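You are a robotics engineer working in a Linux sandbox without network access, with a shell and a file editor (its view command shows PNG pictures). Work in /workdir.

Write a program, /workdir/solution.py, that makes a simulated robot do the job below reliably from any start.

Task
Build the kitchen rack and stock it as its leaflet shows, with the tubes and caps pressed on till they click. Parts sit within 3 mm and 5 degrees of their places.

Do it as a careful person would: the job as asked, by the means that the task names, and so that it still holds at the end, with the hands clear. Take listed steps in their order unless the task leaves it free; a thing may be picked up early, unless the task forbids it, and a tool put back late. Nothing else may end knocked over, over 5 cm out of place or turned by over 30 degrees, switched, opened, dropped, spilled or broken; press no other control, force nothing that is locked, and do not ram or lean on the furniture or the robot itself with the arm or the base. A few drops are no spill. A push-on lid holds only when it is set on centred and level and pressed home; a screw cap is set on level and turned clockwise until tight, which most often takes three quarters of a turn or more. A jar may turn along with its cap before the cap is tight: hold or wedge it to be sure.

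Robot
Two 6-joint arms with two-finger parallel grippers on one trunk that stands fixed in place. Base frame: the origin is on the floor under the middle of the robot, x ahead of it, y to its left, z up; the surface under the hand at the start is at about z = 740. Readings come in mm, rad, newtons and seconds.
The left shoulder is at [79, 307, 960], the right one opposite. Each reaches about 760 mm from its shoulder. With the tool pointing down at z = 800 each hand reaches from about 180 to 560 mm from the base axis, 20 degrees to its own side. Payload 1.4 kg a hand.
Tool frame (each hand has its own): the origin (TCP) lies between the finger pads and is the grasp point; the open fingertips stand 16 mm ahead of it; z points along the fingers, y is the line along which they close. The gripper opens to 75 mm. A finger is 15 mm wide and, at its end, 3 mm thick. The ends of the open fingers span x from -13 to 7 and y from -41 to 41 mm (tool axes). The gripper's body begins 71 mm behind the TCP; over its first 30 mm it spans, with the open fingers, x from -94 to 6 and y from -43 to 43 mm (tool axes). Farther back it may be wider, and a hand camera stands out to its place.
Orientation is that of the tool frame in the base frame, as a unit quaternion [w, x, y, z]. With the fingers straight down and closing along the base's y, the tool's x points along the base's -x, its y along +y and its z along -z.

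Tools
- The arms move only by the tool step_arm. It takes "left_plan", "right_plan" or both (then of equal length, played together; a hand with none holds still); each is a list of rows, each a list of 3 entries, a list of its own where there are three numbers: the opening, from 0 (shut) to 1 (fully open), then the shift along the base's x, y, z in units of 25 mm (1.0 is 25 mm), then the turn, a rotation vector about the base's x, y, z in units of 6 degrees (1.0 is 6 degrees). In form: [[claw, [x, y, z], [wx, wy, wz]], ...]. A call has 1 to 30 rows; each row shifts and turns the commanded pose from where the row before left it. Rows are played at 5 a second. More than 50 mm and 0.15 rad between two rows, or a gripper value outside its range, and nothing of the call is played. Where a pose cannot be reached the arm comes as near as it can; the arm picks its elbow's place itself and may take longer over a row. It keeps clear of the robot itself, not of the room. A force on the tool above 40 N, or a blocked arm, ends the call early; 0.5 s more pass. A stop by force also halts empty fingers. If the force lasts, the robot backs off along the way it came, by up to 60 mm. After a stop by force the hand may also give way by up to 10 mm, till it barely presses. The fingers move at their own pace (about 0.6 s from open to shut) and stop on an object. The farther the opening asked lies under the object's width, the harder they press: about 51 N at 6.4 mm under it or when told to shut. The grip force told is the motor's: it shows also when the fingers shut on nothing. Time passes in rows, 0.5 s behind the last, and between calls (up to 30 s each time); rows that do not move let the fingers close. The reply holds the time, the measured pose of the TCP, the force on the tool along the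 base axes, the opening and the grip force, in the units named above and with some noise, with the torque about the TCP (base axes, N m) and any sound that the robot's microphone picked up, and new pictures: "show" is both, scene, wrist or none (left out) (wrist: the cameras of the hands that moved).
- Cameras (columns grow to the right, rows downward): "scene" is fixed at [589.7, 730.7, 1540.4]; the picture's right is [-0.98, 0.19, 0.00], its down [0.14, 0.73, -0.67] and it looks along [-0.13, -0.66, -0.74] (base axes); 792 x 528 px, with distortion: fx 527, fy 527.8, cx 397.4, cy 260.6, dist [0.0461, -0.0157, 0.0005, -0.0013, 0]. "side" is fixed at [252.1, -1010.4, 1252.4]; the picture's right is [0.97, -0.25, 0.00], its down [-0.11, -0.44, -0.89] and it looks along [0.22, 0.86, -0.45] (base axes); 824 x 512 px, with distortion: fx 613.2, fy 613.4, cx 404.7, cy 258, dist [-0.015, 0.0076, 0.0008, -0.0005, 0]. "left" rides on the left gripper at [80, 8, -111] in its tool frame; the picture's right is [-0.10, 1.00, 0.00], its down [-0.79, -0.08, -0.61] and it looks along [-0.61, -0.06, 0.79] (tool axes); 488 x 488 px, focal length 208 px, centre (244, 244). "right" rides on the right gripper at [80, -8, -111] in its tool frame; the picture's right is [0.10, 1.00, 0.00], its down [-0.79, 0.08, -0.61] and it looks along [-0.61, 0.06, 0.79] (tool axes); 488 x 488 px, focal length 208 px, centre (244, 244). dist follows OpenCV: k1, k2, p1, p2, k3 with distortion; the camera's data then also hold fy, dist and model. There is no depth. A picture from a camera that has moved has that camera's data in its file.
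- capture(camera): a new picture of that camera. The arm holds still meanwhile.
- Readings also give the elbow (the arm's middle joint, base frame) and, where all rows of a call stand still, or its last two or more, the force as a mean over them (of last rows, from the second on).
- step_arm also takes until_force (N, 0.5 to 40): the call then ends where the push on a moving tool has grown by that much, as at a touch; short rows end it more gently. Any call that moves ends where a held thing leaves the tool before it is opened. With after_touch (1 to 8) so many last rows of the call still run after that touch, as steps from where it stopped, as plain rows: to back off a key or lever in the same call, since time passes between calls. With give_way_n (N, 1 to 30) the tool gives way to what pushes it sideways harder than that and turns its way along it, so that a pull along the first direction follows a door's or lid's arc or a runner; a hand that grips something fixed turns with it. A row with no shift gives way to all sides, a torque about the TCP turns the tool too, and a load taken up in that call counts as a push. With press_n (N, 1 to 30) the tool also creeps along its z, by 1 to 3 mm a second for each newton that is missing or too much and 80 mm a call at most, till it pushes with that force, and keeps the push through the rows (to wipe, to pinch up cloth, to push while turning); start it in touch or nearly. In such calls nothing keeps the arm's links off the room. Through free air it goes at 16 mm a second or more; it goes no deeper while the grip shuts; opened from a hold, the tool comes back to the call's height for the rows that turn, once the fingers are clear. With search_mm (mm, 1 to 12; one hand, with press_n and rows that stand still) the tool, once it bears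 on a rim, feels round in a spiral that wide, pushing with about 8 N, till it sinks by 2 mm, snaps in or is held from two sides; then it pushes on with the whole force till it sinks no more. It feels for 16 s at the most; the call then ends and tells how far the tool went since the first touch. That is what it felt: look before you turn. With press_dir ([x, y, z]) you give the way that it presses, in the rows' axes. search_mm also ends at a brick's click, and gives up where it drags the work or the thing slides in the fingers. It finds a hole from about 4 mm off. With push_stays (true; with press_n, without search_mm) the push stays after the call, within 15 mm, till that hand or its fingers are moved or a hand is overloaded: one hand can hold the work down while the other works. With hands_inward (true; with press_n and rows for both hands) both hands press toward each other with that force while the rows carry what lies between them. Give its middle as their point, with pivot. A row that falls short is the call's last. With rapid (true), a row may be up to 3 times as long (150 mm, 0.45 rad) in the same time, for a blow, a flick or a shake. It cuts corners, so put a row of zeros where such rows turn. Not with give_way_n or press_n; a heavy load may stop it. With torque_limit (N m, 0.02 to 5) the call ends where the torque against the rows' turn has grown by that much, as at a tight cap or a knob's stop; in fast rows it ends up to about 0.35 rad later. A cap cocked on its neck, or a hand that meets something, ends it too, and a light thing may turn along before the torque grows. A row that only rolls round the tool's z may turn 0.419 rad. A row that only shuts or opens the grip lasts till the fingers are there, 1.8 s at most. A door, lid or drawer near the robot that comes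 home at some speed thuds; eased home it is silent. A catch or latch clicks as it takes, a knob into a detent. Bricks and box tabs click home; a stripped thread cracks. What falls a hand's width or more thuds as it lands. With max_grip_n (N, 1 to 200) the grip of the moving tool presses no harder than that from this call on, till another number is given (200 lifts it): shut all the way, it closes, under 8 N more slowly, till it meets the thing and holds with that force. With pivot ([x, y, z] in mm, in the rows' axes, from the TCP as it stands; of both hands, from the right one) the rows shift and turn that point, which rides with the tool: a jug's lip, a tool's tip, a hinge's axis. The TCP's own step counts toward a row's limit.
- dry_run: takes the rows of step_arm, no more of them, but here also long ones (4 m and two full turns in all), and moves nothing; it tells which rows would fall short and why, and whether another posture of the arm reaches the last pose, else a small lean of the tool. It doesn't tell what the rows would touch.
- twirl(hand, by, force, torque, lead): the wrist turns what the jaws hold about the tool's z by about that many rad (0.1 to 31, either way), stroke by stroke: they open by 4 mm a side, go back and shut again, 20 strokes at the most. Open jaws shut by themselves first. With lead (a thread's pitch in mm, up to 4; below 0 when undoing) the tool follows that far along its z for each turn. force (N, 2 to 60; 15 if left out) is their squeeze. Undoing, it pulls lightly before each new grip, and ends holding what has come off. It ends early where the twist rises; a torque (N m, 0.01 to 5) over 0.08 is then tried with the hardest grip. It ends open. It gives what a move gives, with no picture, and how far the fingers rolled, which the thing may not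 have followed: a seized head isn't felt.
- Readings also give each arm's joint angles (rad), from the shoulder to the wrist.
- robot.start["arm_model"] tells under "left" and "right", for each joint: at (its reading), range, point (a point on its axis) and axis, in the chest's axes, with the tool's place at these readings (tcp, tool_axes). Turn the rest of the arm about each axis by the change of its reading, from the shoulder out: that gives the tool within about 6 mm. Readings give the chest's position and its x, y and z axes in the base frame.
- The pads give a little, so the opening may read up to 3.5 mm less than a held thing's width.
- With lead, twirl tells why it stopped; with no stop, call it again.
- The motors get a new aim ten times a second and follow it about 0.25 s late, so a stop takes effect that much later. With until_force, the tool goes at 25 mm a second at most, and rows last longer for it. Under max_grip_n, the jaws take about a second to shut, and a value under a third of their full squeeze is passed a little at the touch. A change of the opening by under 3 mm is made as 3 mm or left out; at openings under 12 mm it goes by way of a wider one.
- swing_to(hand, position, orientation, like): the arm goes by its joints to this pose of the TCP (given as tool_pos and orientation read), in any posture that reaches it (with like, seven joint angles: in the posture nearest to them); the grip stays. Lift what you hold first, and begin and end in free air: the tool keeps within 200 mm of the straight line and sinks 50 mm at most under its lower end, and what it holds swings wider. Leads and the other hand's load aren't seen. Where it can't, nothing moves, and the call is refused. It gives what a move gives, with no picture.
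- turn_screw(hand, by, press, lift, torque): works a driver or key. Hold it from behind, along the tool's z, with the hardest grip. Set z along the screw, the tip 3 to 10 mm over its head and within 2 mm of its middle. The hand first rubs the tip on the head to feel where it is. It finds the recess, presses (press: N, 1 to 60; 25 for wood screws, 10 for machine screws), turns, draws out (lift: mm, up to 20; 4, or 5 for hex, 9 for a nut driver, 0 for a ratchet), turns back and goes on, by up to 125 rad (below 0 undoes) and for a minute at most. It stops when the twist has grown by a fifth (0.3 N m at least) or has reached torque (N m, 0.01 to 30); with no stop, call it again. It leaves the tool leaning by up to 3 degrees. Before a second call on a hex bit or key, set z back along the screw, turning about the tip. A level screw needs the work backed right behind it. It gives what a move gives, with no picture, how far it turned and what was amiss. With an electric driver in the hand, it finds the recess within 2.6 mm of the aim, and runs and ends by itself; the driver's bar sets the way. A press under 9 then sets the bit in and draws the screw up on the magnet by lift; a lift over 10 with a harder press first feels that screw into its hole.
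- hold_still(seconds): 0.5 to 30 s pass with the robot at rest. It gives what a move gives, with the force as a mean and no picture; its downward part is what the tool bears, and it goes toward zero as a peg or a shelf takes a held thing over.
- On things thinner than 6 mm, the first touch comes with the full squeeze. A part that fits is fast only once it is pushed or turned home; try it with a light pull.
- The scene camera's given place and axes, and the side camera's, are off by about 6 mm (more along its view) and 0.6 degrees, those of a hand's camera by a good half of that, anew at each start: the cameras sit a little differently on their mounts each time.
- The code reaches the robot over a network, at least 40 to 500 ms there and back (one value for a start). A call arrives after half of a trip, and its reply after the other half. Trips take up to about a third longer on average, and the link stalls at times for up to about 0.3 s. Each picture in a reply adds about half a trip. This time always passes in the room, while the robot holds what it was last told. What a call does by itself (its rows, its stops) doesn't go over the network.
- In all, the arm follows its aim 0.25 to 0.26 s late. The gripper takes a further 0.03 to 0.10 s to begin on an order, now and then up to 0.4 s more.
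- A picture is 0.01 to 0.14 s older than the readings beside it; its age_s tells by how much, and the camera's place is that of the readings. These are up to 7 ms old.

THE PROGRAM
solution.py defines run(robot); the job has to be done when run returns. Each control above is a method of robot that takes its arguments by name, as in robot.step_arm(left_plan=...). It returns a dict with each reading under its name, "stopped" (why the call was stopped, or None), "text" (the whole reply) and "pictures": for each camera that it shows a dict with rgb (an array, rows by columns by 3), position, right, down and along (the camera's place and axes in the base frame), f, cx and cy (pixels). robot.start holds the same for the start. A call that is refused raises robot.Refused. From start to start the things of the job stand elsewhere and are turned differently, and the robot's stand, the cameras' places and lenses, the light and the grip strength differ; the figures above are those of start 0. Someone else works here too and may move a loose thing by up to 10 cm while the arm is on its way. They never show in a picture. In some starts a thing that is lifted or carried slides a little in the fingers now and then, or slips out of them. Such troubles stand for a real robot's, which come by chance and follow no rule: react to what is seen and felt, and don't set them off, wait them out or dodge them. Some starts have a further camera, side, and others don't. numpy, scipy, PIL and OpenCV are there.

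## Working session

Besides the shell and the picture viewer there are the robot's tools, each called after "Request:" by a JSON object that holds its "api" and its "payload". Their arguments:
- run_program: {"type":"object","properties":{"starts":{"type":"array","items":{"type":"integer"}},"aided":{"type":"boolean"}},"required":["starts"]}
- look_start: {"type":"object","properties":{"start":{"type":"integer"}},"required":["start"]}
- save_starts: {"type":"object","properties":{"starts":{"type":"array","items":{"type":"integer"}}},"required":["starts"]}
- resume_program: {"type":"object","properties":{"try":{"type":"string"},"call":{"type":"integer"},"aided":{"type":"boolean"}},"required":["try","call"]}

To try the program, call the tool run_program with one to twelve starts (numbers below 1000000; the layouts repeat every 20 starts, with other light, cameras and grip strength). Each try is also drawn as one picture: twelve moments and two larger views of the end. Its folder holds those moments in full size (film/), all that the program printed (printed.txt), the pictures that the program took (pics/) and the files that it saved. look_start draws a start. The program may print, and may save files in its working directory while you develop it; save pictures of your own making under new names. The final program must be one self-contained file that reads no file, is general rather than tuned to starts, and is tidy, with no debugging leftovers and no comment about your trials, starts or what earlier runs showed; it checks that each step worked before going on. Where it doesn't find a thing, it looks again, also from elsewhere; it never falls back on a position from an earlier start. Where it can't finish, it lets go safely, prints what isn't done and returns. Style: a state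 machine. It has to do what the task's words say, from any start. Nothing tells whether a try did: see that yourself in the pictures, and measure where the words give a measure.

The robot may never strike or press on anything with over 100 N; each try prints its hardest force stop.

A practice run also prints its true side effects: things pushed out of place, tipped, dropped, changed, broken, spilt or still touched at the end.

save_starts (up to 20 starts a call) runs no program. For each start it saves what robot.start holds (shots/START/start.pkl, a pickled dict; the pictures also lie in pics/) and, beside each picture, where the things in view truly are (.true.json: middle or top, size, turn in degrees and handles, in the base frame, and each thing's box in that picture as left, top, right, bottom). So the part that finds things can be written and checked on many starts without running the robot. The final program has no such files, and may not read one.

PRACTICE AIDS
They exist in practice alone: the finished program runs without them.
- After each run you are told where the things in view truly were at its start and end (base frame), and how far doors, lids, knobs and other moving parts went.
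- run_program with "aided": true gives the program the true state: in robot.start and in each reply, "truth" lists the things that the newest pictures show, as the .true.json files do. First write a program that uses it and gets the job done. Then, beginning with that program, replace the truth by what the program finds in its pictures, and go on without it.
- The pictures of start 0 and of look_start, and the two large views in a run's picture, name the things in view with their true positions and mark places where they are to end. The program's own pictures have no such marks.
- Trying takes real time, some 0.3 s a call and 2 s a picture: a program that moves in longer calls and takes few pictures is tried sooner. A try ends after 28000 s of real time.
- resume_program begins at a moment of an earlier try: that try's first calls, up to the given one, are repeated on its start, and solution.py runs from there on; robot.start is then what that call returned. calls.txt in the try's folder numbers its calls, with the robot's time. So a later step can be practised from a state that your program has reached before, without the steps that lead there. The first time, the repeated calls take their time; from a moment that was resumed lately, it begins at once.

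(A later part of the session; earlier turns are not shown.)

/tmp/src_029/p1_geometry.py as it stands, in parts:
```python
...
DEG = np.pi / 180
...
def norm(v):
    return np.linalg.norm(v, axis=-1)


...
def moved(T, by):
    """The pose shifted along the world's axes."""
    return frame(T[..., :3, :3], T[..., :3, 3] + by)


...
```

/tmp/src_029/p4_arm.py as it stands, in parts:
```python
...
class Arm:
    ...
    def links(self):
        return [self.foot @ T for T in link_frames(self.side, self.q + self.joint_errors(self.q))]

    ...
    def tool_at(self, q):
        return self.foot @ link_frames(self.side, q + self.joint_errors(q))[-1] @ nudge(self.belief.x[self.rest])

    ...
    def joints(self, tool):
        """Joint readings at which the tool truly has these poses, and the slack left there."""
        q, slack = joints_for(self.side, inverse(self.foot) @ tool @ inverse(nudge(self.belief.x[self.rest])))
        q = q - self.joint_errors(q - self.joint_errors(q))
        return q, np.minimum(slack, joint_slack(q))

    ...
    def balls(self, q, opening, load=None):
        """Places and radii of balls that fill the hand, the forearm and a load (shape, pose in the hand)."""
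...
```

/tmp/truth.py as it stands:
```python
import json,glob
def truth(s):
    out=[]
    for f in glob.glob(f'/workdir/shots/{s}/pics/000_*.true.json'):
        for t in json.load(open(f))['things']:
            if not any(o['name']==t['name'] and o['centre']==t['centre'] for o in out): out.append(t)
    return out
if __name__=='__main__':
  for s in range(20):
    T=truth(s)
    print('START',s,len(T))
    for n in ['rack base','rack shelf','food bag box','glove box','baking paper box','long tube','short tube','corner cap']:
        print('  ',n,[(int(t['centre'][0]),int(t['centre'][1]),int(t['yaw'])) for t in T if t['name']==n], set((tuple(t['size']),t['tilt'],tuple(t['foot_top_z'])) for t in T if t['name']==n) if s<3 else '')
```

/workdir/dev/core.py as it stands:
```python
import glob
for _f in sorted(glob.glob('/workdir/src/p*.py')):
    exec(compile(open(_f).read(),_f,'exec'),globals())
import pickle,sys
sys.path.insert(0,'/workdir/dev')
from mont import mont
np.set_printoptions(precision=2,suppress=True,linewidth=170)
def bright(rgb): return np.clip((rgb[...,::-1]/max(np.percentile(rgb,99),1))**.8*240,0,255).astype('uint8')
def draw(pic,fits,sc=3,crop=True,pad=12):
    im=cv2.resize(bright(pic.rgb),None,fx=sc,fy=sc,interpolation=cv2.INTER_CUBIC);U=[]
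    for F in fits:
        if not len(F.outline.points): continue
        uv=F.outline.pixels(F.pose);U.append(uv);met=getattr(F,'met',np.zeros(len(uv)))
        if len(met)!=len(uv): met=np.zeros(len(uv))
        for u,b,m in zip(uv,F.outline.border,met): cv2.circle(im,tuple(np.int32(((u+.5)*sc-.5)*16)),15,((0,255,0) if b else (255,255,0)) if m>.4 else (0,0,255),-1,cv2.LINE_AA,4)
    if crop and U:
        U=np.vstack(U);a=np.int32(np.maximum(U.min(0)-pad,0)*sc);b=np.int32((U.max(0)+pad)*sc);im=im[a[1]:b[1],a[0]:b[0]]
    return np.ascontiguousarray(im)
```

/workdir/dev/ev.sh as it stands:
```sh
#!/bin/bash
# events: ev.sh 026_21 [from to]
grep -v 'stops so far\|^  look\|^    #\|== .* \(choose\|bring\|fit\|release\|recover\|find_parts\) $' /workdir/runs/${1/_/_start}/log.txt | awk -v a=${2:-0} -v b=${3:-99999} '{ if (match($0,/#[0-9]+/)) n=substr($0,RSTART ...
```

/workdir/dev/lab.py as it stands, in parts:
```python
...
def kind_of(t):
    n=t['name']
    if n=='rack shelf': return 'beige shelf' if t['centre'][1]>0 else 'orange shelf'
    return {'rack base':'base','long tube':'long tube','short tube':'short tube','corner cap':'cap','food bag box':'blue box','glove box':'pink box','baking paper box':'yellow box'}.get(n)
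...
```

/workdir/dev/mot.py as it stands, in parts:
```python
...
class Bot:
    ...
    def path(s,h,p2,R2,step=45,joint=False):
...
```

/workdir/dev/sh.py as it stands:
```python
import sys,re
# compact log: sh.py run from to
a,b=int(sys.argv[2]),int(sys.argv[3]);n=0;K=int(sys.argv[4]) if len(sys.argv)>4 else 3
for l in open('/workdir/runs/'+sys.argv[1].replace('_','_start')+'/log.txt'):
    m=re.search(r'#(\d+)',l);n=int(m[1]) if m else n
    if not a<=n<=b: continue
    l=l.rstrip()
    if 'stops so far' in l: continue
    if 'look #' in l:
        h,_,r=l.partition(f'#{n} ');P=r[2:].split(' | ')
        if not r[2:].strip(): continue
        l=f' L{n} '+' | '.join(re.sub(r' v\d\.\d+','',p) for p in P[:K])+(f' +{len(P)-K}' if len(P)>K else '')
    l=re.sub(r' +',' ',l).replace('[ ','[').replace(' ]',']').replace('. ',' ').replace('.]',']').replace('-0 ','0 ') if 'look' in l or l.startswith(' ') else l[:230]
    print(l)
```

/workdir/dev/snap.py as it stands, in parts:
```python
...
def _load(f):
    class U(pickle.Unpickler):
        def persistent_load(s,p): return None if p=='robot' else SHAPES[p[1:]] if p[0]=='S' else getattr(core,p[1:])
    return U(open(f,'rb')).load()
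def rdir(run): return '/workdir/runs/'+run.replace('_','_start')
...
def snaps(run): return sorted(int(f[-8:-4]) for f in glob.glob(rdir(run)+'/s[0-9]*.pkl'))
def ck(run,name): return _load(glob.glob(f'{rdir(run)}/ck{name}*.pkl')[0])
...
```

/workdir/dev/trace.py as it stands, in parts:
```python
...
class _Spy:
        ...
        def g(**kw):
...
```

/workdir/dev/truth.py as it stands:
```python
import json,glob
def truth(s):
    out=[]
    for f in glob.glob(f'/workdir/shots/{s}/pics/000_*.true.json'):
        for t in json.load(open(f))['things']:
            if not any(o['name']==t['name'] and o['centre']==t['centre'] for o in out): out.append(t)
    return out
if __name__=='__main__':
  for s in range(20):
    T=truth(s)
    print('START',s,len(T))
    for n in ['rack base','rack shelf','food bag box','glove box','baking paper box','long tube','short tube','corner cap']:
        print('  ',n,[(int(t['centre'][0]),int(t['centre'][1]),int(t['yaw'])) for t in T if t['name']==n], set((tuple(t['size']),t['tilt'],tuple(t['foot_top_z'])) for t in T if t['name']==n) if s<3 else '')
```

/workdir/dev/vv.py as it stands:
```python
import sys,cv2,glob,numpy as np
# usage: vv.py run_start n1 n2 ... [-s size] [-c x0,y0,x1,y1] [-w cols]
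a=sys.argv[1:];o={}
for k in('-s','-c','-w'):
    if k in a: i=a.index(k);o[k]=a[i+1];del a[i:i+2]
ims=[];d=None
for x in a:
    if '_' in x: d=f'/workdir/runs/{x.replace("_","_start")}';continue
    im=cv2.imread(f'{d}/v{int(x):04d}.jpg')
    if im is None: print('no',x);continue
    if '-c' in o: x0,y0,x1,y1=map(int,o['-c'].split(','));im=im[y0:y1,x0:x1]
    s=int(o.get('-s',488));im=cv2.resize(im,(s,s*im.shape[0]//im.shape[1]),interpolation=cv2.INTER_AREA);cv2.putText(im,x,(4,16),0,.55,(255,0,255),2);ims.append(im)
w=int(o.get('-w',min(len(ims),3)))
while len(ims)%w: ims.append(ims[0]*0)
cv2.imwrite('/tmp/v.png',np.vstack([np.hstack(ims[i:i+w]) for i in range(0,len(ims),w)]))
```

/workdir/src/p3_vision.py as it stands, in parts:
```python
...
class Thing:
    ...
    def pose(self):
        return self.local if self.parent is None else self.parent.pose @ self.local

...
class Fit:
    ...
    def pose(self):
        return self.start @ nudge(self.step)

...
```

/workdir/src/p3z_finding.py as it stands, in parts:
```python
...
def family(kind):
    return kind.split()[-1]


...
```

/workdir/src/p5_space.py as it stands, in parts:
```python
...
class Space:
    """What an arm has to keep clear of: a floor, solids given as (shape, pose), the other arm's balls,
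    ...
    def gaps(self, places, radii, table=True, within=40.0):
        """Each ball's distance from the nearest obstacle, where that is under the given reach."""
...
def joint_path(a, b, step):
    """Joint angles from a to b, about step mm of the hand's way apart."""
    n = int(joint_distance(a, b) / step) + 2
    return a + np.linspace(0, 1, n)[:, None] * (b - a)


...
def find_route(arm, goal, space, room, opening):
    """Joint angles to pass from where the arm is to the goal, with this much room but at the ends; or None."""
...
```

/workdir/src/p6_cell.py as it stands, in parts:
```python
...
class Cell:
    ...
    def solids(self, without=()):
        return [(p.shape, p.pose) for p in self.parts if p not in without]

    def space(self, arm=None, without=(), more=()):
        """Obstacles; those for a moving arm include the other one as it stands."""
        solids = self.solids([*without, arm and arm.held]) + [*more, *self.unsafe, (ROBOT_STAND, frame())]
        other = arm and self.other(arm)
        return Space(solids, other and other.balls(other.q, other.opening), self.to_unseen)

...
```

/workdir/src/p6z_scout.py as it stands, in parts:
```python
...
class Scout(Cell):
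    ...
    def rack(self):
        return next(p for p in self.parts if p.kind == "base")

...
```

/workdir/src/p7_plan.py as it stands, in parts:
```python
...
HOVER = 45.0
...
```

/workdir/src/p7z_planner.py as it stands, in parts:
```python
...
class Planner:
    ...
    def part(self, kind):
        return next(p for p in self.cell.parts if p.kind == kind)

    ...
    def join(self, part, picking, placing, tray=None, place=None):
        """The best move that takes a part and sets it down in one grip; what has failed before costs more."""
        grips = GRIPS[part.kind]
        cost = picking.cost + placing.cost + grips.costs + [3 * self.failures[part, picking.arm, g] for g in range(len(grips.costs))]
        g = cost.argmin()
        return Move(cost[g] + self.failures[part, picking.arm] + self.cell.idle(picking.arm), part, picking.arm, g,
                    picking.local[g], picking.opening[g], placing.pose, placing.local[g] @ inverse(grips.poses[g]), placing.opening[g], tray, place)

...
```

View /tmp/v.png

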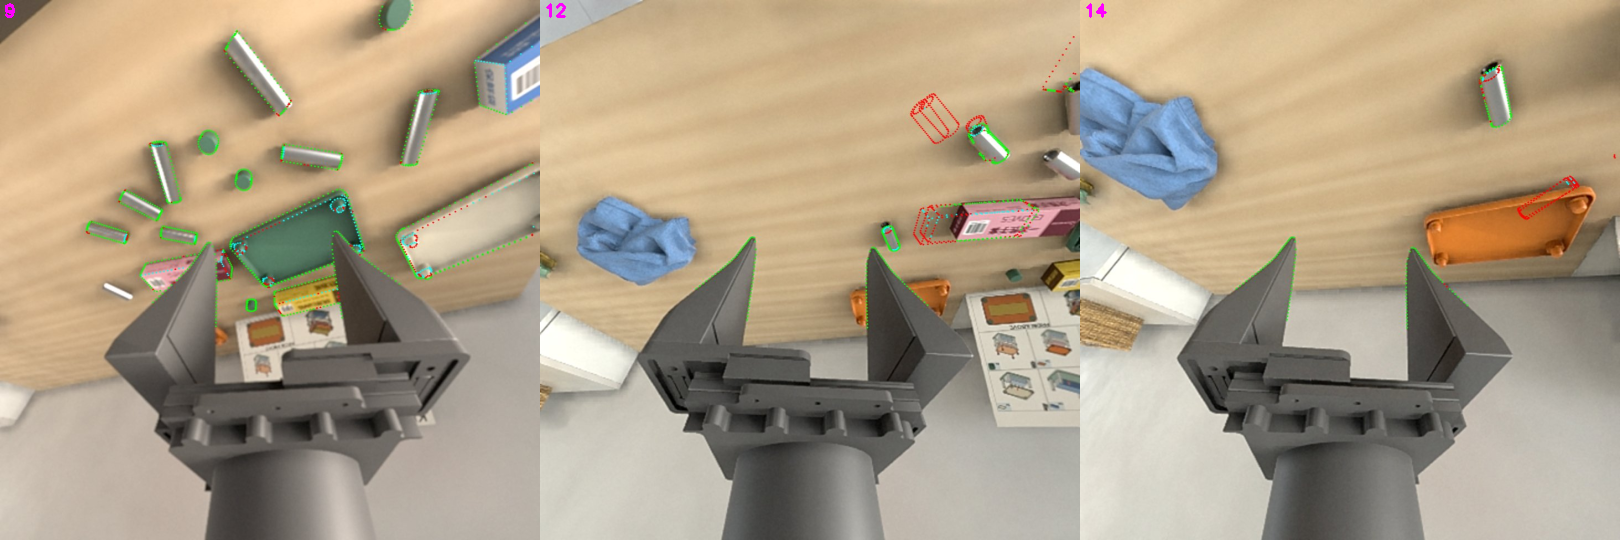

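```bash
cd /workdir/dev; export OMP_NUM_THREADS=1; cat > /tmp/t.py <<'P'
import sys;sys.path.insert(0,'/workdir/dev')
from snap import *
for n in ('0635_take','0636_recover','0638_take','0639_recover'):
    j,_,_=ck('030_40',n);c=j.cell;a=c.arms[0];pl,r=a.balls(a.q,a.opening);g=Space(c.solids()).gaps(pl,r,table=False,within=100);i=np.argsort(g)[:3]
    print(n,a.pose[:3,3],a.pose[:3,2],a.q,'F',a.force,'gaps',g[i],i-len(r),pl[i[0]]);print('   links',*[T[:3,3].round() for T in a.links[2:5]], 'cmd',a.command[:3,3])
print(c.rack.place,[p.place for p in c.parts if p.kind=='cap'])
P
python3 /tmp/t.py; ls ../runs/030_start40/film | head -20; grep -n '^63[4-9]\|^ *63[4-9]' ../runs/030_start40/calls.txt | cut -c1-100
```

```text
0635_take [ 396.34  236.25 1011.65] [ 0.29 -0.4  -0.87] [ 0.09  0.04  1.69  1.04  1.18 -0.83] F [-2.14 -0.89 -2.77] gaps [30.17 30.8  32.48] [-54 -82 -55] [379.35 220.75 996.31]
   links [  93.  299. 1223.] [ 343.  275. 1245.] [ 370.  273. 1176.] cmd [ 393.83  234.83 1003.88]
0636_recover [400.31 -65.41 927.93] [ 0.57 -0.1  -0.81] [0.89 0.56 1.37 0.72 1.95 0.74] F [ 4.9 -4.6  2.7] gaps [38.78 39.96 40.92] [-57 -58 -61] [372.96 -22.1  975.72]
   links [ 162.  175. 1182.] [ 319.  -21. 1154.] [ 341.  -47. 1088.] cmd [397.6 -65.6 927. ]
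0638_take [374.56 -21.75 943.71] [ 0.52  0.03 -0.86] [0.9  0.5  1.36 0.94 2.   0.73] F [-0.59  1.48  6.84] gaps [13.56 13.92 14.61] [-70 -73 -76] [368.62   2.93 949.27]
   links [ 153.  185. 1190.] [ 311.  -11. 1179.] [ 326.  -30. 1109.] cmd [372.3 -23.3 943.3]
0639_recover [371.13 -28.16 944.65] [ 0.43  0.07 -0.9 ] [0.89 0.62 1.15 1.14 1.95 0.72] F [-1.8  1.8 10.8] gaps [20.15 20.58 20.66] [-73 -76 -70] [368.71  -3.64 945.53]
   links [ 170.  164. 1173.] [ 328.  -32. 1185.] [ 339.  -45. 1113.] cmd [369.  -26.8 943.8]
[341.7  133.85 742.74] [array([398.44, 231.38, 945.22]), array([398.63,  37.53, 944.95]), array([409.47, -60.83, 739.98]), array([ 567.53, -290.08,  740.  ])]
00_0s.png
01_51s.png
02_88s.png
03_145s.png
04_236s.png
05_326s.png
06_505s.png
07_657s.png
08_810s.png
09_998s.png
10_1166s.png
11_1383s.png
634:634 1174.5 s step_arm
635:635 1175.7 s step_arm
636:636 1184.8 s step_arm
637:637 1186.0 s step_arm
638:638 1187.1 s step_arm
639:639 1191.5 s step_arm
```

```bash
cd /workdir/dev; export OMP_NUM_THREADS=1; cat > /tmp/t.py <<'P'
import sys;sys.path.insert(0,'/workdir/dev')
from snap import *
from snap import _load
last=None
for n in snaps('030_40'):
    if n>500:
        c,cam,r,*_=_load(f'{rdir("030_40")}/s{n:04d}.pkl');T={t['name']:t['centre'] for t in r['truth'] if t['name'] in('rack base','glove box','food bag box')}
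        if T!=last: print(n,T)
        last=T
Q=[]
for run in '030_40 030_41 030_42 030_44 030_46 030_47 030_48 030_52 030_54'.split():
    for n in snaps(run)[::2]:
        c,cam,r,*_=_load(f'{rdir(run)}/s{n:04d}.pkl');a=cam.parent
        if a.q[0]>.75: Q.append((a.q[0].round(2),run,n,a.name,a.q[1:3]))
print(sorted(Q,key=lambda x:-x[0])[:8])
P
python3 /tmp/t.py | cut -c1-900 | awk 'NR<4 || (substr($1,1,3)>=620 && substr($1,1,3)<=680) || /^\[/'; python3 vv.py 030_40 635 644 -s 600 2>&1 | tail -1;  ls ../runs/030_start40/v06[34]*
```

```text
511 {'rack base': [338.0, 134.0, 757.0], 'food bag box': [337.0, 135.0, 772.0], 'glove box': [453.0, -313.0, 758.0]}
524 {'rack base': [338.0, 134.0, 757.0], 'food bag box': [337.0, 135.0, 772.0], 'glove box': [456.0, -313.0, 799.0]}
526 {'rack base': [338.0, 134.0, 757.0], 'food bag box': [337.0, 135.0, 772.0], 'glove box': [336.0, 130.0, 919.0]}
644 {'rack base': [358.0, 100.0, 757.0], 'food bag box': [359.0, 97.0, 772.0], 'glove box': [356.0, 79.0, 868.0]}
646 {'rack base': [361.0, 100.0, 766.0], 'food bag box': [364.0, 98.0, 780.0], 'glove box': [375.0, 79.0, 875.0]}
654 {'rack base': [359.0, 120.0, 757.0], 'food bag box': [365.0, 116.0, 772.0], 'glove box': [356.0, 105.0, 868.0]}
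[(np.float64(1.06), '030_40', 555, 'right', array([0.22, 1.73])), (np.float64(1.05), '030_40', 569, 'right', array([0.22, 1.67])), (np.float64(1.04), '030_46', 716, 'right', array([0.73, 0.72])), (np.float64(1.04), '030_46', 728, 'right', array([0.66, 1.02])), (np.float64(1.03), '030_46', 722, 'right', array([0.66, 1.01])), (np.float64(1.0), '030_42', 715, 'right', array([0.04, 2.06])), (np.float64(0.99), '030_40', 716, 'right', array([0.71, 0.92])), (np.float64(0.99), '030_41', 514, 'right', array([0.69, 1.25]))]
../runs/030_start40/v0635.jpg
../runs/030_start40/v0644.jpg
../runs/030_start40/v0646.jpg
```

```bash
cd /workdir/dev; export OMP_NUM_THREADS=1; cat > /tmp/t.py <<'P'
import sys;sys.path.insert(0,'/workdir/dev')
from snap import *
j,_,_=ck('030_40','0635_take');c=j.cell;m=j.move;a=m.arm
pose=moved(m.part.pose@m.hold,Z*HOVER)
for room in (30,20,12,6):
    r=find_route(a,a.joints(pose)[0],c.space(a),room,42)
    if r is not None: break
print(room,[a.tool_at(q)[:3,3].round() for q in r])
path=np.vstack([joint_path(x,y,30) for x,y in zip(r,r[1:])])
for q in path:
    pl,rr=a.balls(q,42);g=Space(c.solids()).gaps(pl,rr,table=False,within=100);i=g.argmin();print(a.tool_at(q)[:3,3].round(),q[0].round(2),g[i].round(),i-len(rr),pl[i].round())
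P
python3 /tmp/t.py | tail -22;  python3 vv.py 030_40 644 646 -s 600 2>&1 | tail -1
```

```text
[344. 121. 994.] 0.48 42.0 -82 [349. 140. 975.]
[338. 108. 992.] 0.52 40.0 -82 [341. 128. 973.]
[332.  95. 990.] 0.57 39.0 -82 [334. 115. 971.]
[326.  83. 989.] 0.61 37.0 -82 [326. 103. 969.]
[319.  70. 987.] 0.65 29.0 -54 [317.  45. 976.]
[313.  58. 985.] 0.7 24.0 -54 [312.  33. 974.]
[306.  46. 983.] 0.74 23.0 -54 [307.  21. 972.]
[306.  46. 983.] 0.74 23.0 -54 [307.  21. 972.]
[317.  37. 980.] 0.76 23.0 -54 [318.  12. 968.]
[327.  27. 976.] 0.78 23.0 -54 [328.   3. 963.]
[336.  18. 972.] 0.8 18.0 -82 [335.  39. 954.]
[346.   7. 968.] 0.82 8.0 -82 [346.  29. 951.]
[354.  -3. 964.] 0.84 1.0 -82 [355.  19. 947.]
[362. -14. 960.] 0.87 8.0 -79 [363.   9. 948.]
[370. -24. 955.] 0.89 18.0 -76 [369.  -1. 949.]
[370. -24. 955.] 0.89 18.0 -76 [369.  -1. 949.]
[378. -34. 932.] 0.89 19.0 -64 [366.  -5. 953.]
[385. -41. 907.] 0.88 15.0 -57 [362.  -3. 961.]
[391. -48. 882.] 0.88 16.0 -57 [368. -10. 936.]
[396. -54. 857.] 0.88 23.0 -58 [395. -16. 924.]
[401. -58. 831.] 0.88 30.0 -57 [378. -19. 885.]
[404. -61. 805.] 0.88 28.0 -57 [381. -22. 859.]
```

View /workdir/runs/030_start40/film/10_1166s.png

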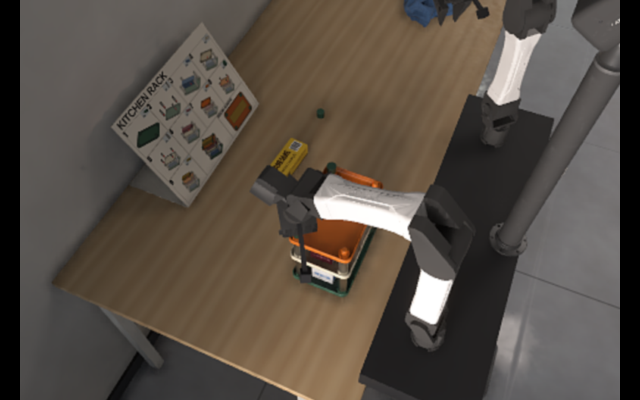

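```bash
cd /workdir; for r in 42 44 47 48 52 54 41; do echo "## $r"; dev/ev.sh 030_$r 0 9999 200 | grep -v '^ ??' | grep -B1 -v '^#' | grep -v '^--\|^END\|^The rack\|finish' | sed 's/ (the readings.*//; s/the force on the tool passed its limit/F/' | cut -c1-120; done
```

```text
## 42
#79 base right cost 0 from [569 53 743] to [370 40 743] table grip 43 open 20/20 sl 81 64
fit: the rack is not where it stood
#317 beige shelf left cost 13 from [761 466 752] to [344 416 752] table grip 62 open 20/20 sl 26 98
 !! #323 stopped in row 4 (left hand): F at 40 N
take: the left hand met something
#326 beige shelf left cost 17 from [760 466 752] to [344 416 752] table grip 62 open 20/20 sl 26 97
 !! #332 stopped in row 3 (left hand): F at 47 N
 !! #334 stopped in row 2 (left hand): F at 47 N
take: the grip on the beige shelf failed
#447 beige shelf left cost -3 from [367 393 752] to [371 44 846] base grip 10 open 20/20 sl 165 94
bring: the rack is not where it stood
#727 cap right cost -2 from [338 -288 739] to [471 -7 946] orange shelf grip 4 open 42/42 sl 85 52
 !! #738 stopped in row 1 (right hand): F at 43 N
take: the grip on the cap failed
#826 cap right cost 0 from [337 -284 739] to [273 106 945] orange shelf grip 5 open 42/42 sl 61 38
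 !! #834 stopped in row 2 (right hand): F at 45 N
 !! #836 stopped in row 1 (right hand): F at 40 N
## 44
#104 long tube right cost -4 from [354 144 750] to [466 -127 803] base grip 14 open 40/40 sl 38 65
fit: the long tube does not go home
#420 short tube right cost -3 from [485 -356 750] to [468 -12 896] beige shelf grip 15 open 40/40 sl 49 38
take: the short tube can't be made out
#464 short tube right cost 1 from [522 -283 751] to [273 -6 896] beige shelf grip 15 open 31/40 sl 32 105
take: things have moved around the short tube
#578 pink box right cost -2 from [372 -494 740] to [368 -65 852] beige shelf grip 9 open 75/75 sl 114 95
release: the pink box is off its place
#787 cap right cost -0 from [423 203 739] to [270 -120 944] orange shelf grip 6 open 42/42 sl 45 90
take: no free way for the right arm
## 47
#261 beige shelf left cost -3 from [616 501 752] to [371 92 846] base grip 35 open 20/20 sl 60 57
bring: the rack is not where it stood
#290 beige shelf left cost -0 from [616 501 752] to [369 92 846] base grip 45 open 20/20 sl 93 43
bring: the rack is not where it stood
#698 cap right cost -0 from [409 -21 739] to [271 146 942] orange shelf grip 7 open 42/42 sl 134 37
take: things have moved around the cap
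#711 cap right cost 1 from [339 -48 740] to [271 146 942] orange shelf grip 7 open 42/42 sl 52 37
fit: the cap does not go home
## 48
#103 yellow box right cost 27 from [594 143 740] to [272 -640 740] table grip 23 open 75/75 sl 8 66
 !! #122 stopped in row 5 (right hand): F at 47 N
fit: the right hand met something
#509 short tube right cost -2 from [285 -373 750] to [277 82 895] beige shelf grip 2 open 40/40 sl 124 76
fit: the short tube does not go home
#697 cap left cost -2 from [566 245 740] to [473 78 944] orange shelf grip 4 open 42/42 sl 117 63
fit: the cap does not go home
## 52
#658 cap left cost -0 from [676 229 739] to [274 -60 945] orange shelf grip 5 open 42/42 sl 39 47
fit: the cap does not go home
#726 cap right cost 0 from [413 -289 739] to [274 58 945] orange shelf grip 5 open 42/42 sl 101 45
fit: the cap does not go home
## 54
#530 orange shelf right cost -3 from [612 -377 751] to [353 -71 925] beige shelf grip 20 open 20/20 sl 51 57
bring: the rack is not where it stood
## 41
#172 long tube left cost -2 from [361 545 750] to [273 149 803] base grip 13 open 40/40 sl 44 71
 !! #211 stopped in row 4 (left hand): the arm was blocked; the commanded pose is now the measured one snap
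#469 pink box right cost -2 from [480 -171 740] to [372 91 851] beige shelf grip 12 open 75/75 sl 64 36
release: the pink box is off its place
```

```bash
cd /workdir; python3 dev/sh.py 030_52 668 705 2 | cut -c1-175 | sed 's/ t[0-9.]* / /; s/ w2.*//' | head -48
```

```text
 #668 lead [-2.3 -2.6 -0.6] F[-6.5 0.8 1.3]
 L670 cap q0.86 n17 s0.9 [-0.5 -0.1 -0.8][0 0.3 -0] T[-8 5 -1]t2/1
== #670 bring
 L673 cap q0.82 n18 s1.8 [-1.8 -0.1 0.5][0 0.1 -0] T[2 6 0]t1/1 | orange s q0.83 n46 s1.6 [0.4 1.5 -0.3][0.1 -0.4 -0.2] T[-1 4 -3]y1t0/1
 L676 cap q0.82 n17 s1.5 [-1 -0.1 0.4][0.1 -0.2 -0] T[2 6 -2]t1/0 | orange s q0.83 n51 s2.0 [0.8 0.4 0.1][-0.3 0.1 -0.3] T[-1 4 -3]y1t0/1
 L679 cap q0.79 n17 s1.0 [-0.5 -0.1 0.2][0.1 -0.1 -0] T[2 6 -1]t1/1 | orange s q0.81 n49 s2.0 [0.5 0.5 -0.1][-0.2 -0.1 -0] T[-1 4 -3]y1t0/0
== #680 fit
 #681 miss [0.3 -0.8 13.9] [0 -0.1 -0.2] lead [0.3 -0.5 -5] F[-0.1 0 2.1]
 #682 miss [-0.6 -2 10] [-0.6 0.1 -0.4] lead [0.9 1.4 -3.4] F[2.4 -3.3 1.2]
 #683 miss [0.3 -1.7 10.4] [-0.6 0.1 -0.3] lead [0.5 2.9 -4.7] F[-1.1 0.5 -1.4]
 #684 miss [-0.1 -1.6 7.5] [-0.6 0.1 -0.4] lead [1.6 5.1 -6.7] F[3.2 -3.5 2.2]
 #685 miss [0.4 -3.5 11.7] [-0.9 -0.1 -0.5] lead [-0.1 1.9 -4.5] F[-2.9 3.3 -2.7]
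 #686 miss [-1.3 -1.2 32.3] [-0.3 0.3 -0.5] lead [0.5 2.8 -4.6] F[-2.5 2.5 -2.9]
 #687 miss [-3.7 3 24.6] [0.6 0.9 -0.3] lead [3.5 -0.1 -3.1] F[4 -3.3 1.8]
 #688 miss [-2.7 2.4 24.7] [0.6 0.7 -0.4] lead [2.7 0.8 -3.2] F[1.3 -1.1 -0]
 L688 cap q0.83 n17 s0.9 [-0.3 -0.1 0.1][0 -0.1 0] T[2 6 -2]t2/1 | orange s q0.85 n49 s2.5 [0.9 2.2 1.5][-0.2 0 -0.2] T[-2 2 -3]y1t0/0
 #689 miss [-2.3 0.1 20.7] [0.3 0.4 -0] lead [4 0.1 -2.3] F[3.6 -3.8 1.9]
 #690 miss [0.5 -0.2 19.8] [0 0 0.3] lead [3.6 0.2 -3.1] F[2.2 -2.4 0.9]
 #691 miss [0.9 -0.5 19.9] [-0.1 -0.1 0.3] lead [3.3 0.6 -3.2] F[2.3 -2.7 1.1]
 L691 cap q0.89 n17 s0.8 [-0.4 0 0.2][0.1 0 0] T[1 5 -1]t1/0 | orange s q0.83 n50 s1.9 [0.7 0.7 0.1][-0.1 0 -0] T[-2 2 -3]y1t0/0
 #692 miss [-0.1 0.1 17.7] [0.1 -0.2 0.4] lead [3.6 0.7 -3.3] F[4.1 -4.5 1.4]
 #693 miss [1.1 1.2 15.2] [0 -0.4 0.2] lead [2.7 -0.4 -4.6] F[0.6 -1.1 1.9]
 #694 miss [1.5 0.8 13.1] [0 -0.4 0.2] lead [1.7 -0.9 -5.1] F[-0.2 0 2]
 #695 miss [1.1 -0.9 10.7] [-0.4 -0.2 -0.1] lead [0.8 0 -6.8] F[-0.2 0.2 4.7]
 #696 miss [-0.4 -4.2 9.9] [-1.4 0.5 -0.5] lead [0.9 3.8 -11.4] F[-1 3.2 8.9]
 #697 miss [0 -5.9 14.2] [-1.7 0.5 -0.7] lead [-0.1 1.6 -4.5] F[-2.7 3.2 -2.4]
 #698 miss [0.2 -2.6 33.1] [-0.8 0.3 -0.4] lead [-0.3 4.2 -5.2] F[-2.7 2.8 -2.1]
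 #699 miss [-2.9 4.7 23.1] [1 0.8 0.1] lead [3.2 0.2 -2.7] F[3.3 -2.7 1.4]
 #700 miss [-2.1 5 23.1] [1.1 0.6 0.1] lead [2.5 0 -2.6] F[3.7 -3.5 1]
 L700 cap q0.83 n17 s0.5 [-0.1 0 0][0 0 0] T[2 6 -1]t2/2 | orange s q0.83 n51 s1.7 [0.2 0.7 1.1][-0.2 -0.1 0.1] T[-2 1 -3]y1t0/0
 #701 miss [0.8 0.3 22.1] [0.2 -0.2 0.1] lead [1.8 0 -2.8] F[4.7 -4.4 1.9]
 #702 miss [0.7 0.6 19.7] [0.2 -0.2 0.1] lead [1.2 -0.5 -3.5] F[2.4 -2.7 1.4]
 #703 miss [0.7 0.6 19.6] [0.2 -0.2 0.1] lead [1.2 -0.5 -3.4] F[2.2 -1.8 1.5]
 L703 cap q0.86 n17 s0.7 [-0.2 0 0.1][0.1 -0.1 -0] T[2 6 1]t1/0 | orange s q0.83 n50 s1.1 [0.2 0.3 -0.5][-0.1 0.1 0] T[-2 1 -3]y1t0/0
 #704 miss [0.5 0.5 16.7] [-0.1 -0.5 0.1] lead [0.8 -1 -2.5] F[4.3 -4.2 1.4]
 #705 miss [1 -0.1 16.5] [-0.2 -0.6 0.1] lead [0 -0.8 -4.7] F[0.3 0.5 1.4]
```

```bash
cd /workdir; python3 dev/sh.py 030_42 727 741 2 | cut -c1-200 | grep -v '??' | head -14;  python3 dev/sh.py 030_42 826 840 2 | cut -c1-200 | grep -v '??'| head -12; cd dev; python3 vv.py 030_42 $(ls ../runs/030_start42/ | grep -E '^v07[23]' | sed 's/v0//;s/.jpg//' | tail -2) -s 500
```

```text
 L727 beige sh q0.93 n34 s0.9 [-0.6 -0.4 -0.6][-0.1 0.2 -0.1] T[-16 4 -2]y1t0/0 | orange s q0.81 n130 s1.6 [-0.8 0.9 1.9][-0.2 -0.3 0.1] T[-16 3 -4]y1t0/1
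== #727 t1264.0 choose
== #727 t1264.0 take cap right cost -2.7 from [ 338.7 -288.5  739.8] to [471.   -7.3 946.6] orange shelf grip 4 at [ 0.  0. 12.] open 42.0/42.0 z [0.4, 0.3, -0.87] -> z [0.4, 0.3, -0.87] x [-0.69, -0.
 L730 cap q0.91 n29 s0.7 f0.76 [-0.3 0.3 -0.4][0.2 0.2 -0]
 L732 cap q0.90 n29 s1.1 f0.74 [0.4 -0.2 -0.4][0.2 0.2 -0]
 !! #738 t1282.2 stopped in row 1 (right hand): the force on the tool passed its limit at 43 N (the readings are from after the stop); the commanded pose is now the measured one
 #738 t1282.2 lead [0 0 0] F[-12 -6.2 33.1] w29.0 g2.8
take: the grip on the cap failed
== #738 t1282.2 recover
 L826 orange s q0.77 n88 s3.6 [-2.1 3.5 -1.4][0.3 -0.3 -0.7] T[-12 -2 -4]y2t0/0 | orange s NO q0.78 n87 s3.6 [-2.7 4.4 -1.8][0.5 -0.4 -1] T[-14 0 -4]y1t0/0 +3
== #826 t1415.0 choose
== #826 t1415.0 take cap right cost 0.3 from [ 337.  -284.8  739.7] to [273.3 106.5 945.4] orange shelf grip 5 at [ 0.  0. 12.] open 42.0/42.0 z [0.5, 0.36, -0.79] -> z [-0.31, 0.53, -0.79] x [0.4, -0
 L828 cap q0.90 n29 s0.5 f0.74 [-0.4 -0.5 -0.1][0.1 0.1 0]
 L830 cap q0.88 n29 s0.7 f0.67 [0.1 -0.1 0.2][0.2 0.1 -0]
 !! #834 t1429.5 stopped in row 2 (right hand): the force on the tool passed its limit at 45 N (the readings are from after the stop); the commanded pose is now the measured one
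 !! #836 t1431.5 stopped in row 1 (right hand): the force on the tool passed its limit at 40 N (the readings are from after the stop); the commanded pose is now the measured one
 #836 t1431.5 lead [0 0 0] F[-12.6 -7.5 25.3] w22.8 g51.7
 L838 cap q0.84 n15 s0.4 [0.2 0 0.1][0 -0.4 0]
== #838 t1434.5 bring
 L840 cap q0.71 n15 s0.5 [-0.3 0 0.2][0 -0.2 0] | orange s q0.68 n45 s4.6 [0.5 -4.2 -3][-0.3 -0.1 0.5] T[-14 1 -4]y1t0/0 +2
```

View /tmp/v.png

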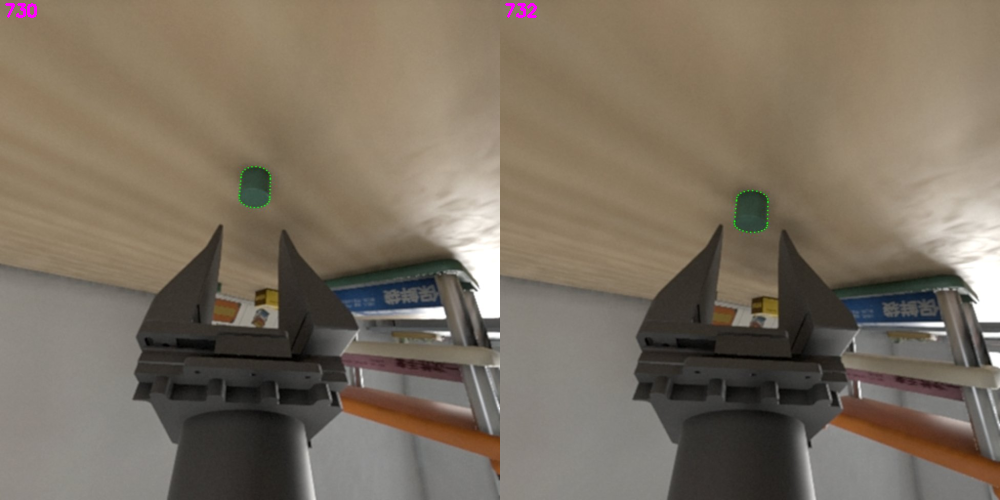

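```bash
cd /workdir/dev; export OMP_NUM_THREADS=1; cat > calib.py <<'P'
from snap import *
from snap import _load
from lab import kind_of
for run in sys.argv[1].split(','):
  N=snaps(run)
  for n in [min(N,key=lambda k:abs(k-int(m))) for m in sys.argv[2:]]:
    c,cam,r,*_=_load(f'{rdir(run)}/s{n:04d}.pkl');T=[t for t in r['truth'] if kind_of(t)];E=[]
    for q in c.parts:
        d=min((np.array(t['centre'])-q.middle for t in T if family(kind_of(t))==family(q.kind)),key=norm,default=np.ones(3)*99)
        if norm(d)<40 and not isinstance(q.parent,Arm): E.append(d[:2])
    x=c.belief.x;f=lambda v:' '.join(f'{k:.1f}' for k in v)
    print(run,n,np.mean(E,0).round(),np.std(E,0).round(),*['| '+f(x[a.offsets]/DEG)+' ft '+f(np.r_[x[a.footing][:3],x[a.footing][3:]/DEG])+' cam '+f(a.camera.local[:3,3]-(80.6,8*a.side,-110.6)) for a in c.arms])
P
python3 calib.py 030_42 9 18 60 79 110 320 730; python3 calib.py 030_40,030_41,030_44,030_47,030_52 600; python3 sh.py 030_42 84 104 1 | cut -c1-170 | sed 's/ t[0-9.]* / /; s/ w[0-9].*//' | head -14
```

```text
030_42 9 [-12.  -3.] [2. 3.] | -0.0 0.5 -0.9 -1.7 1.7 1.5 ft -0.0 -0.0 1.9 -0.1 -0.6 0.0 cam -1.2 -0.8 3.0 | 0.0 0.4 0.0 0.0 0.0 0.0 ft 0.0 0.0 0.0 0.0 -0.6 0.0 cam 4.7 -1.5 -1.8
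030_42 18 [-5. 14.] [12. 14.] | 0.9 0.9 -1.1 -2.0 1.6 1.4 ft -4.9 -12.6 2.6 0.0 -0.6 -0.1 cam -1.2 -0.9 2.9 | -0.5 0.3 -1.3 -0.5 -1.1 1.9 ft 4.9 12.8 4.4 -0.3 -1.1 -0.0 cam 5.1 -1.5 -1.5
030_42 61 [-13.   4.] [3. 3.] | 1.4 1.3 -1.4 -2.1 1.6 1.5 ft -0.9 5.4 1.4 -0.1 -0.7 -0.1 cam -1.3 -1.0 2.9 | 0.4 2.4 -1.1 -1.4 -0.2 -0.3 ft 0.9 -5.3 4.9 -0.1 -2.9 -0.0 cam 4.7 -1.5 -2.0
030_42 79 [-14.   5.] [3. 3.] | 1.4 1.3 -1.4 -2.1 1.6 1.5 ft 0.0 4.8 1.4 -0.1 -0.7 -0.1 cam -1.3 -1.0 2.9 | 0.7 2.3 -1.3 -1.2 0.0 -0.5 ft -0.0 -4.7 4.7 0.2 -2.8 0.0 cam 4.6 -1.3 -2.2
030_42 110 [-14.   6.] [3. 4.] | 1.4 1.3 -1.4 -2.1 1.6 1.5 ft 0.5 3.3 1.5 -0.2 -0.7 -0.1 cam -1.3 -1.0 2.9 | 0.5 2.4 -1.3 -1.5 0.1 -0.7 ft -0.8 -5.4 5.7 0.2 -2.9 -0.0 cam 4.8 -1.2 -2.1
030_42 320 [-16.   7.] [5. 5.] | 2.0 1.2 -0.8 -3.0 2.0 1.4 ft 5.4 4.9 1.8 -0.3 -1.0 -0.2 cam -1.3 -1.4 2.6 | 0.5 2.6 -1.3 -1.6 0.2 -1.0 ft -0.3 -4.1 5.8 0.2 -3.1 -0.0 cam 4.9 -1.4 -1.9
030_42 730 [-16.   4.] [1. 2.] | 1.5 1.1 -0.4 -3.2 1.8 1.4 ft 3.8 4.2 2.1 -0.3 -0.9 -0.1 cam -1.4 -1.4 2.4 | -0.1 2.3 -0.9 -1.8 1.0 -1.3 ft -0.5 -2.1 4.1 0.2 -2.4 -0.1 cam 4.5 -1.4 -2.0
030_40 600 [-3.  1.] [1. 1.] | 0.1 0.7 -0.4 0.5 0.1 3.0 ft 4.0 1.9 -0.9 -0.0 -0.8 -0.0 cam 5.5 4.7 -6.2 | 0.7 1.1 -1.4 1.3 2.2 0.1 ft 3.1 -2.7 -0.4 0.1 -0.4 0.1 cam -5.9 3.0 11.8
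030_41 600 [ 3. -9.] [2. 2.] | -1.4 0.9 -0.3 4.2 -0.2 0.1 ft 9.4 2.7 -1.4 -0.1 -0.9 0.1 cam 0.5 0.5 -5.6 | 0.0 0.9 0.6 -3.0 -2.7 -0.4 ft -5.7 -1.3 3.9 -0.3 -1.3 -0.0 cam 4.0 1.0 1.2
030_44 599 [ 5. -3.] [1. 2.] | -0.2 0.4 -0.7 1.5 -0.6 -0.3 ft -1.7 4.2 -0.1 -0.1 -0.3 0.0 cam -0.4 -0.4 -4.1 | -0.5 -0.1 -0.1 1.9 -1.4 4.5 ft 0.7 -2.3 -1.3 -0.1 -0.4 -0.0 cam 2.7 1.9 -3.9
030_47 601 [-3. -4.] [1. 2.] | -0.6 1.4 -0.7 1.1 -0.7 -4.2 ft 3.9 0.0 -1.1 0.0 -1.2 0.0 cam 2.4 0.5 2.8 | 0.2 0.3 -1.2 0.5 -0.0 1.6 ft 2.5 1.2 -1.3 -0.1 -0.2 0.0 cam 2.8 0.2 0.2
030_52 601 [-1.  5.] [2. 1.] | 0.1 0.5 -0.0 0.1 -1.2 0.4 ft 3.2 2.0 0.8 0.1 -0.7 0.0 cam -2.0 3.6 -0.3 | -0.8 1.6 -1.8 2.1 -0.9 1.1 ft 0.4 -7.2 -0.1 -0.0 -0.9 -0.1 cam 3.1 -1.7 -3.7
 L84 base q0.69 n127 s2.2 f0.74 [-0.6 1.2 -0.7][0.4 0 0.2] T[-14 7 -2]y1t0/0 +1
 #90 lead [-2.3 0.4 -3.7] F[-4.2 -2.7 0.2]
 L92 base q0.80 n92 s2.6 [-0.2 -3 -1.5][-0.8 -0.5 0.2] T[-12 6 -2]y0t3/3
== #92 bring
 L94 base q0.80 n91 s3.0 [-0.2 0.4 -0.6][0 -0.3 -0.2] T[-5 3 -9]y-1t2/0
== #94 fit
 #95 miss [1.8 0.1 13.1] [0 0.1 0.3] lead [-5.9 0.3 -7.4] F[0 -0.3 1.5]
 #96 miss [-2.8 -0.8 7.2] [0.4 0.5 0.4] lead [-3.7 0.1 -3] F[6.6 2.6 -1.4]
 #97 miss [-1.6 0.7 8.8] [0.5 0.2 0.5] lead [-3.2 -2.1 -1] F[0.8 -0.1 -4.7]
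 #98 miss [1.2 0.1 10.6] [-0.3 -0.7 -0] lead [-3.4 -2.8 -1.2] F[4 2.4 -5.3]
 #99 miss [1.6 1.1 7.3] [-0.2 -0.6 -0.3] lead [-3.8 -2 -7.8] F[-1.8 -1.4 2.3]
 #100 miss [-1.8 -0.3 22] [-0.7 0.3 -0.2] lead [-5 -0.4 -0.2] F[1.8 1.8 -5.5]
 #101 miss [-0.8 0.2 27.8] [0.2 0.7 0.1] lead [-5.1 0 -0.4] F[-0.5 0.6 -5.1]
 #102 miss [0 0.2 28.6] [0.3 0.5 0] lead [-5.2 0.4 -0.7] F[0.8 1 -4.9]
```

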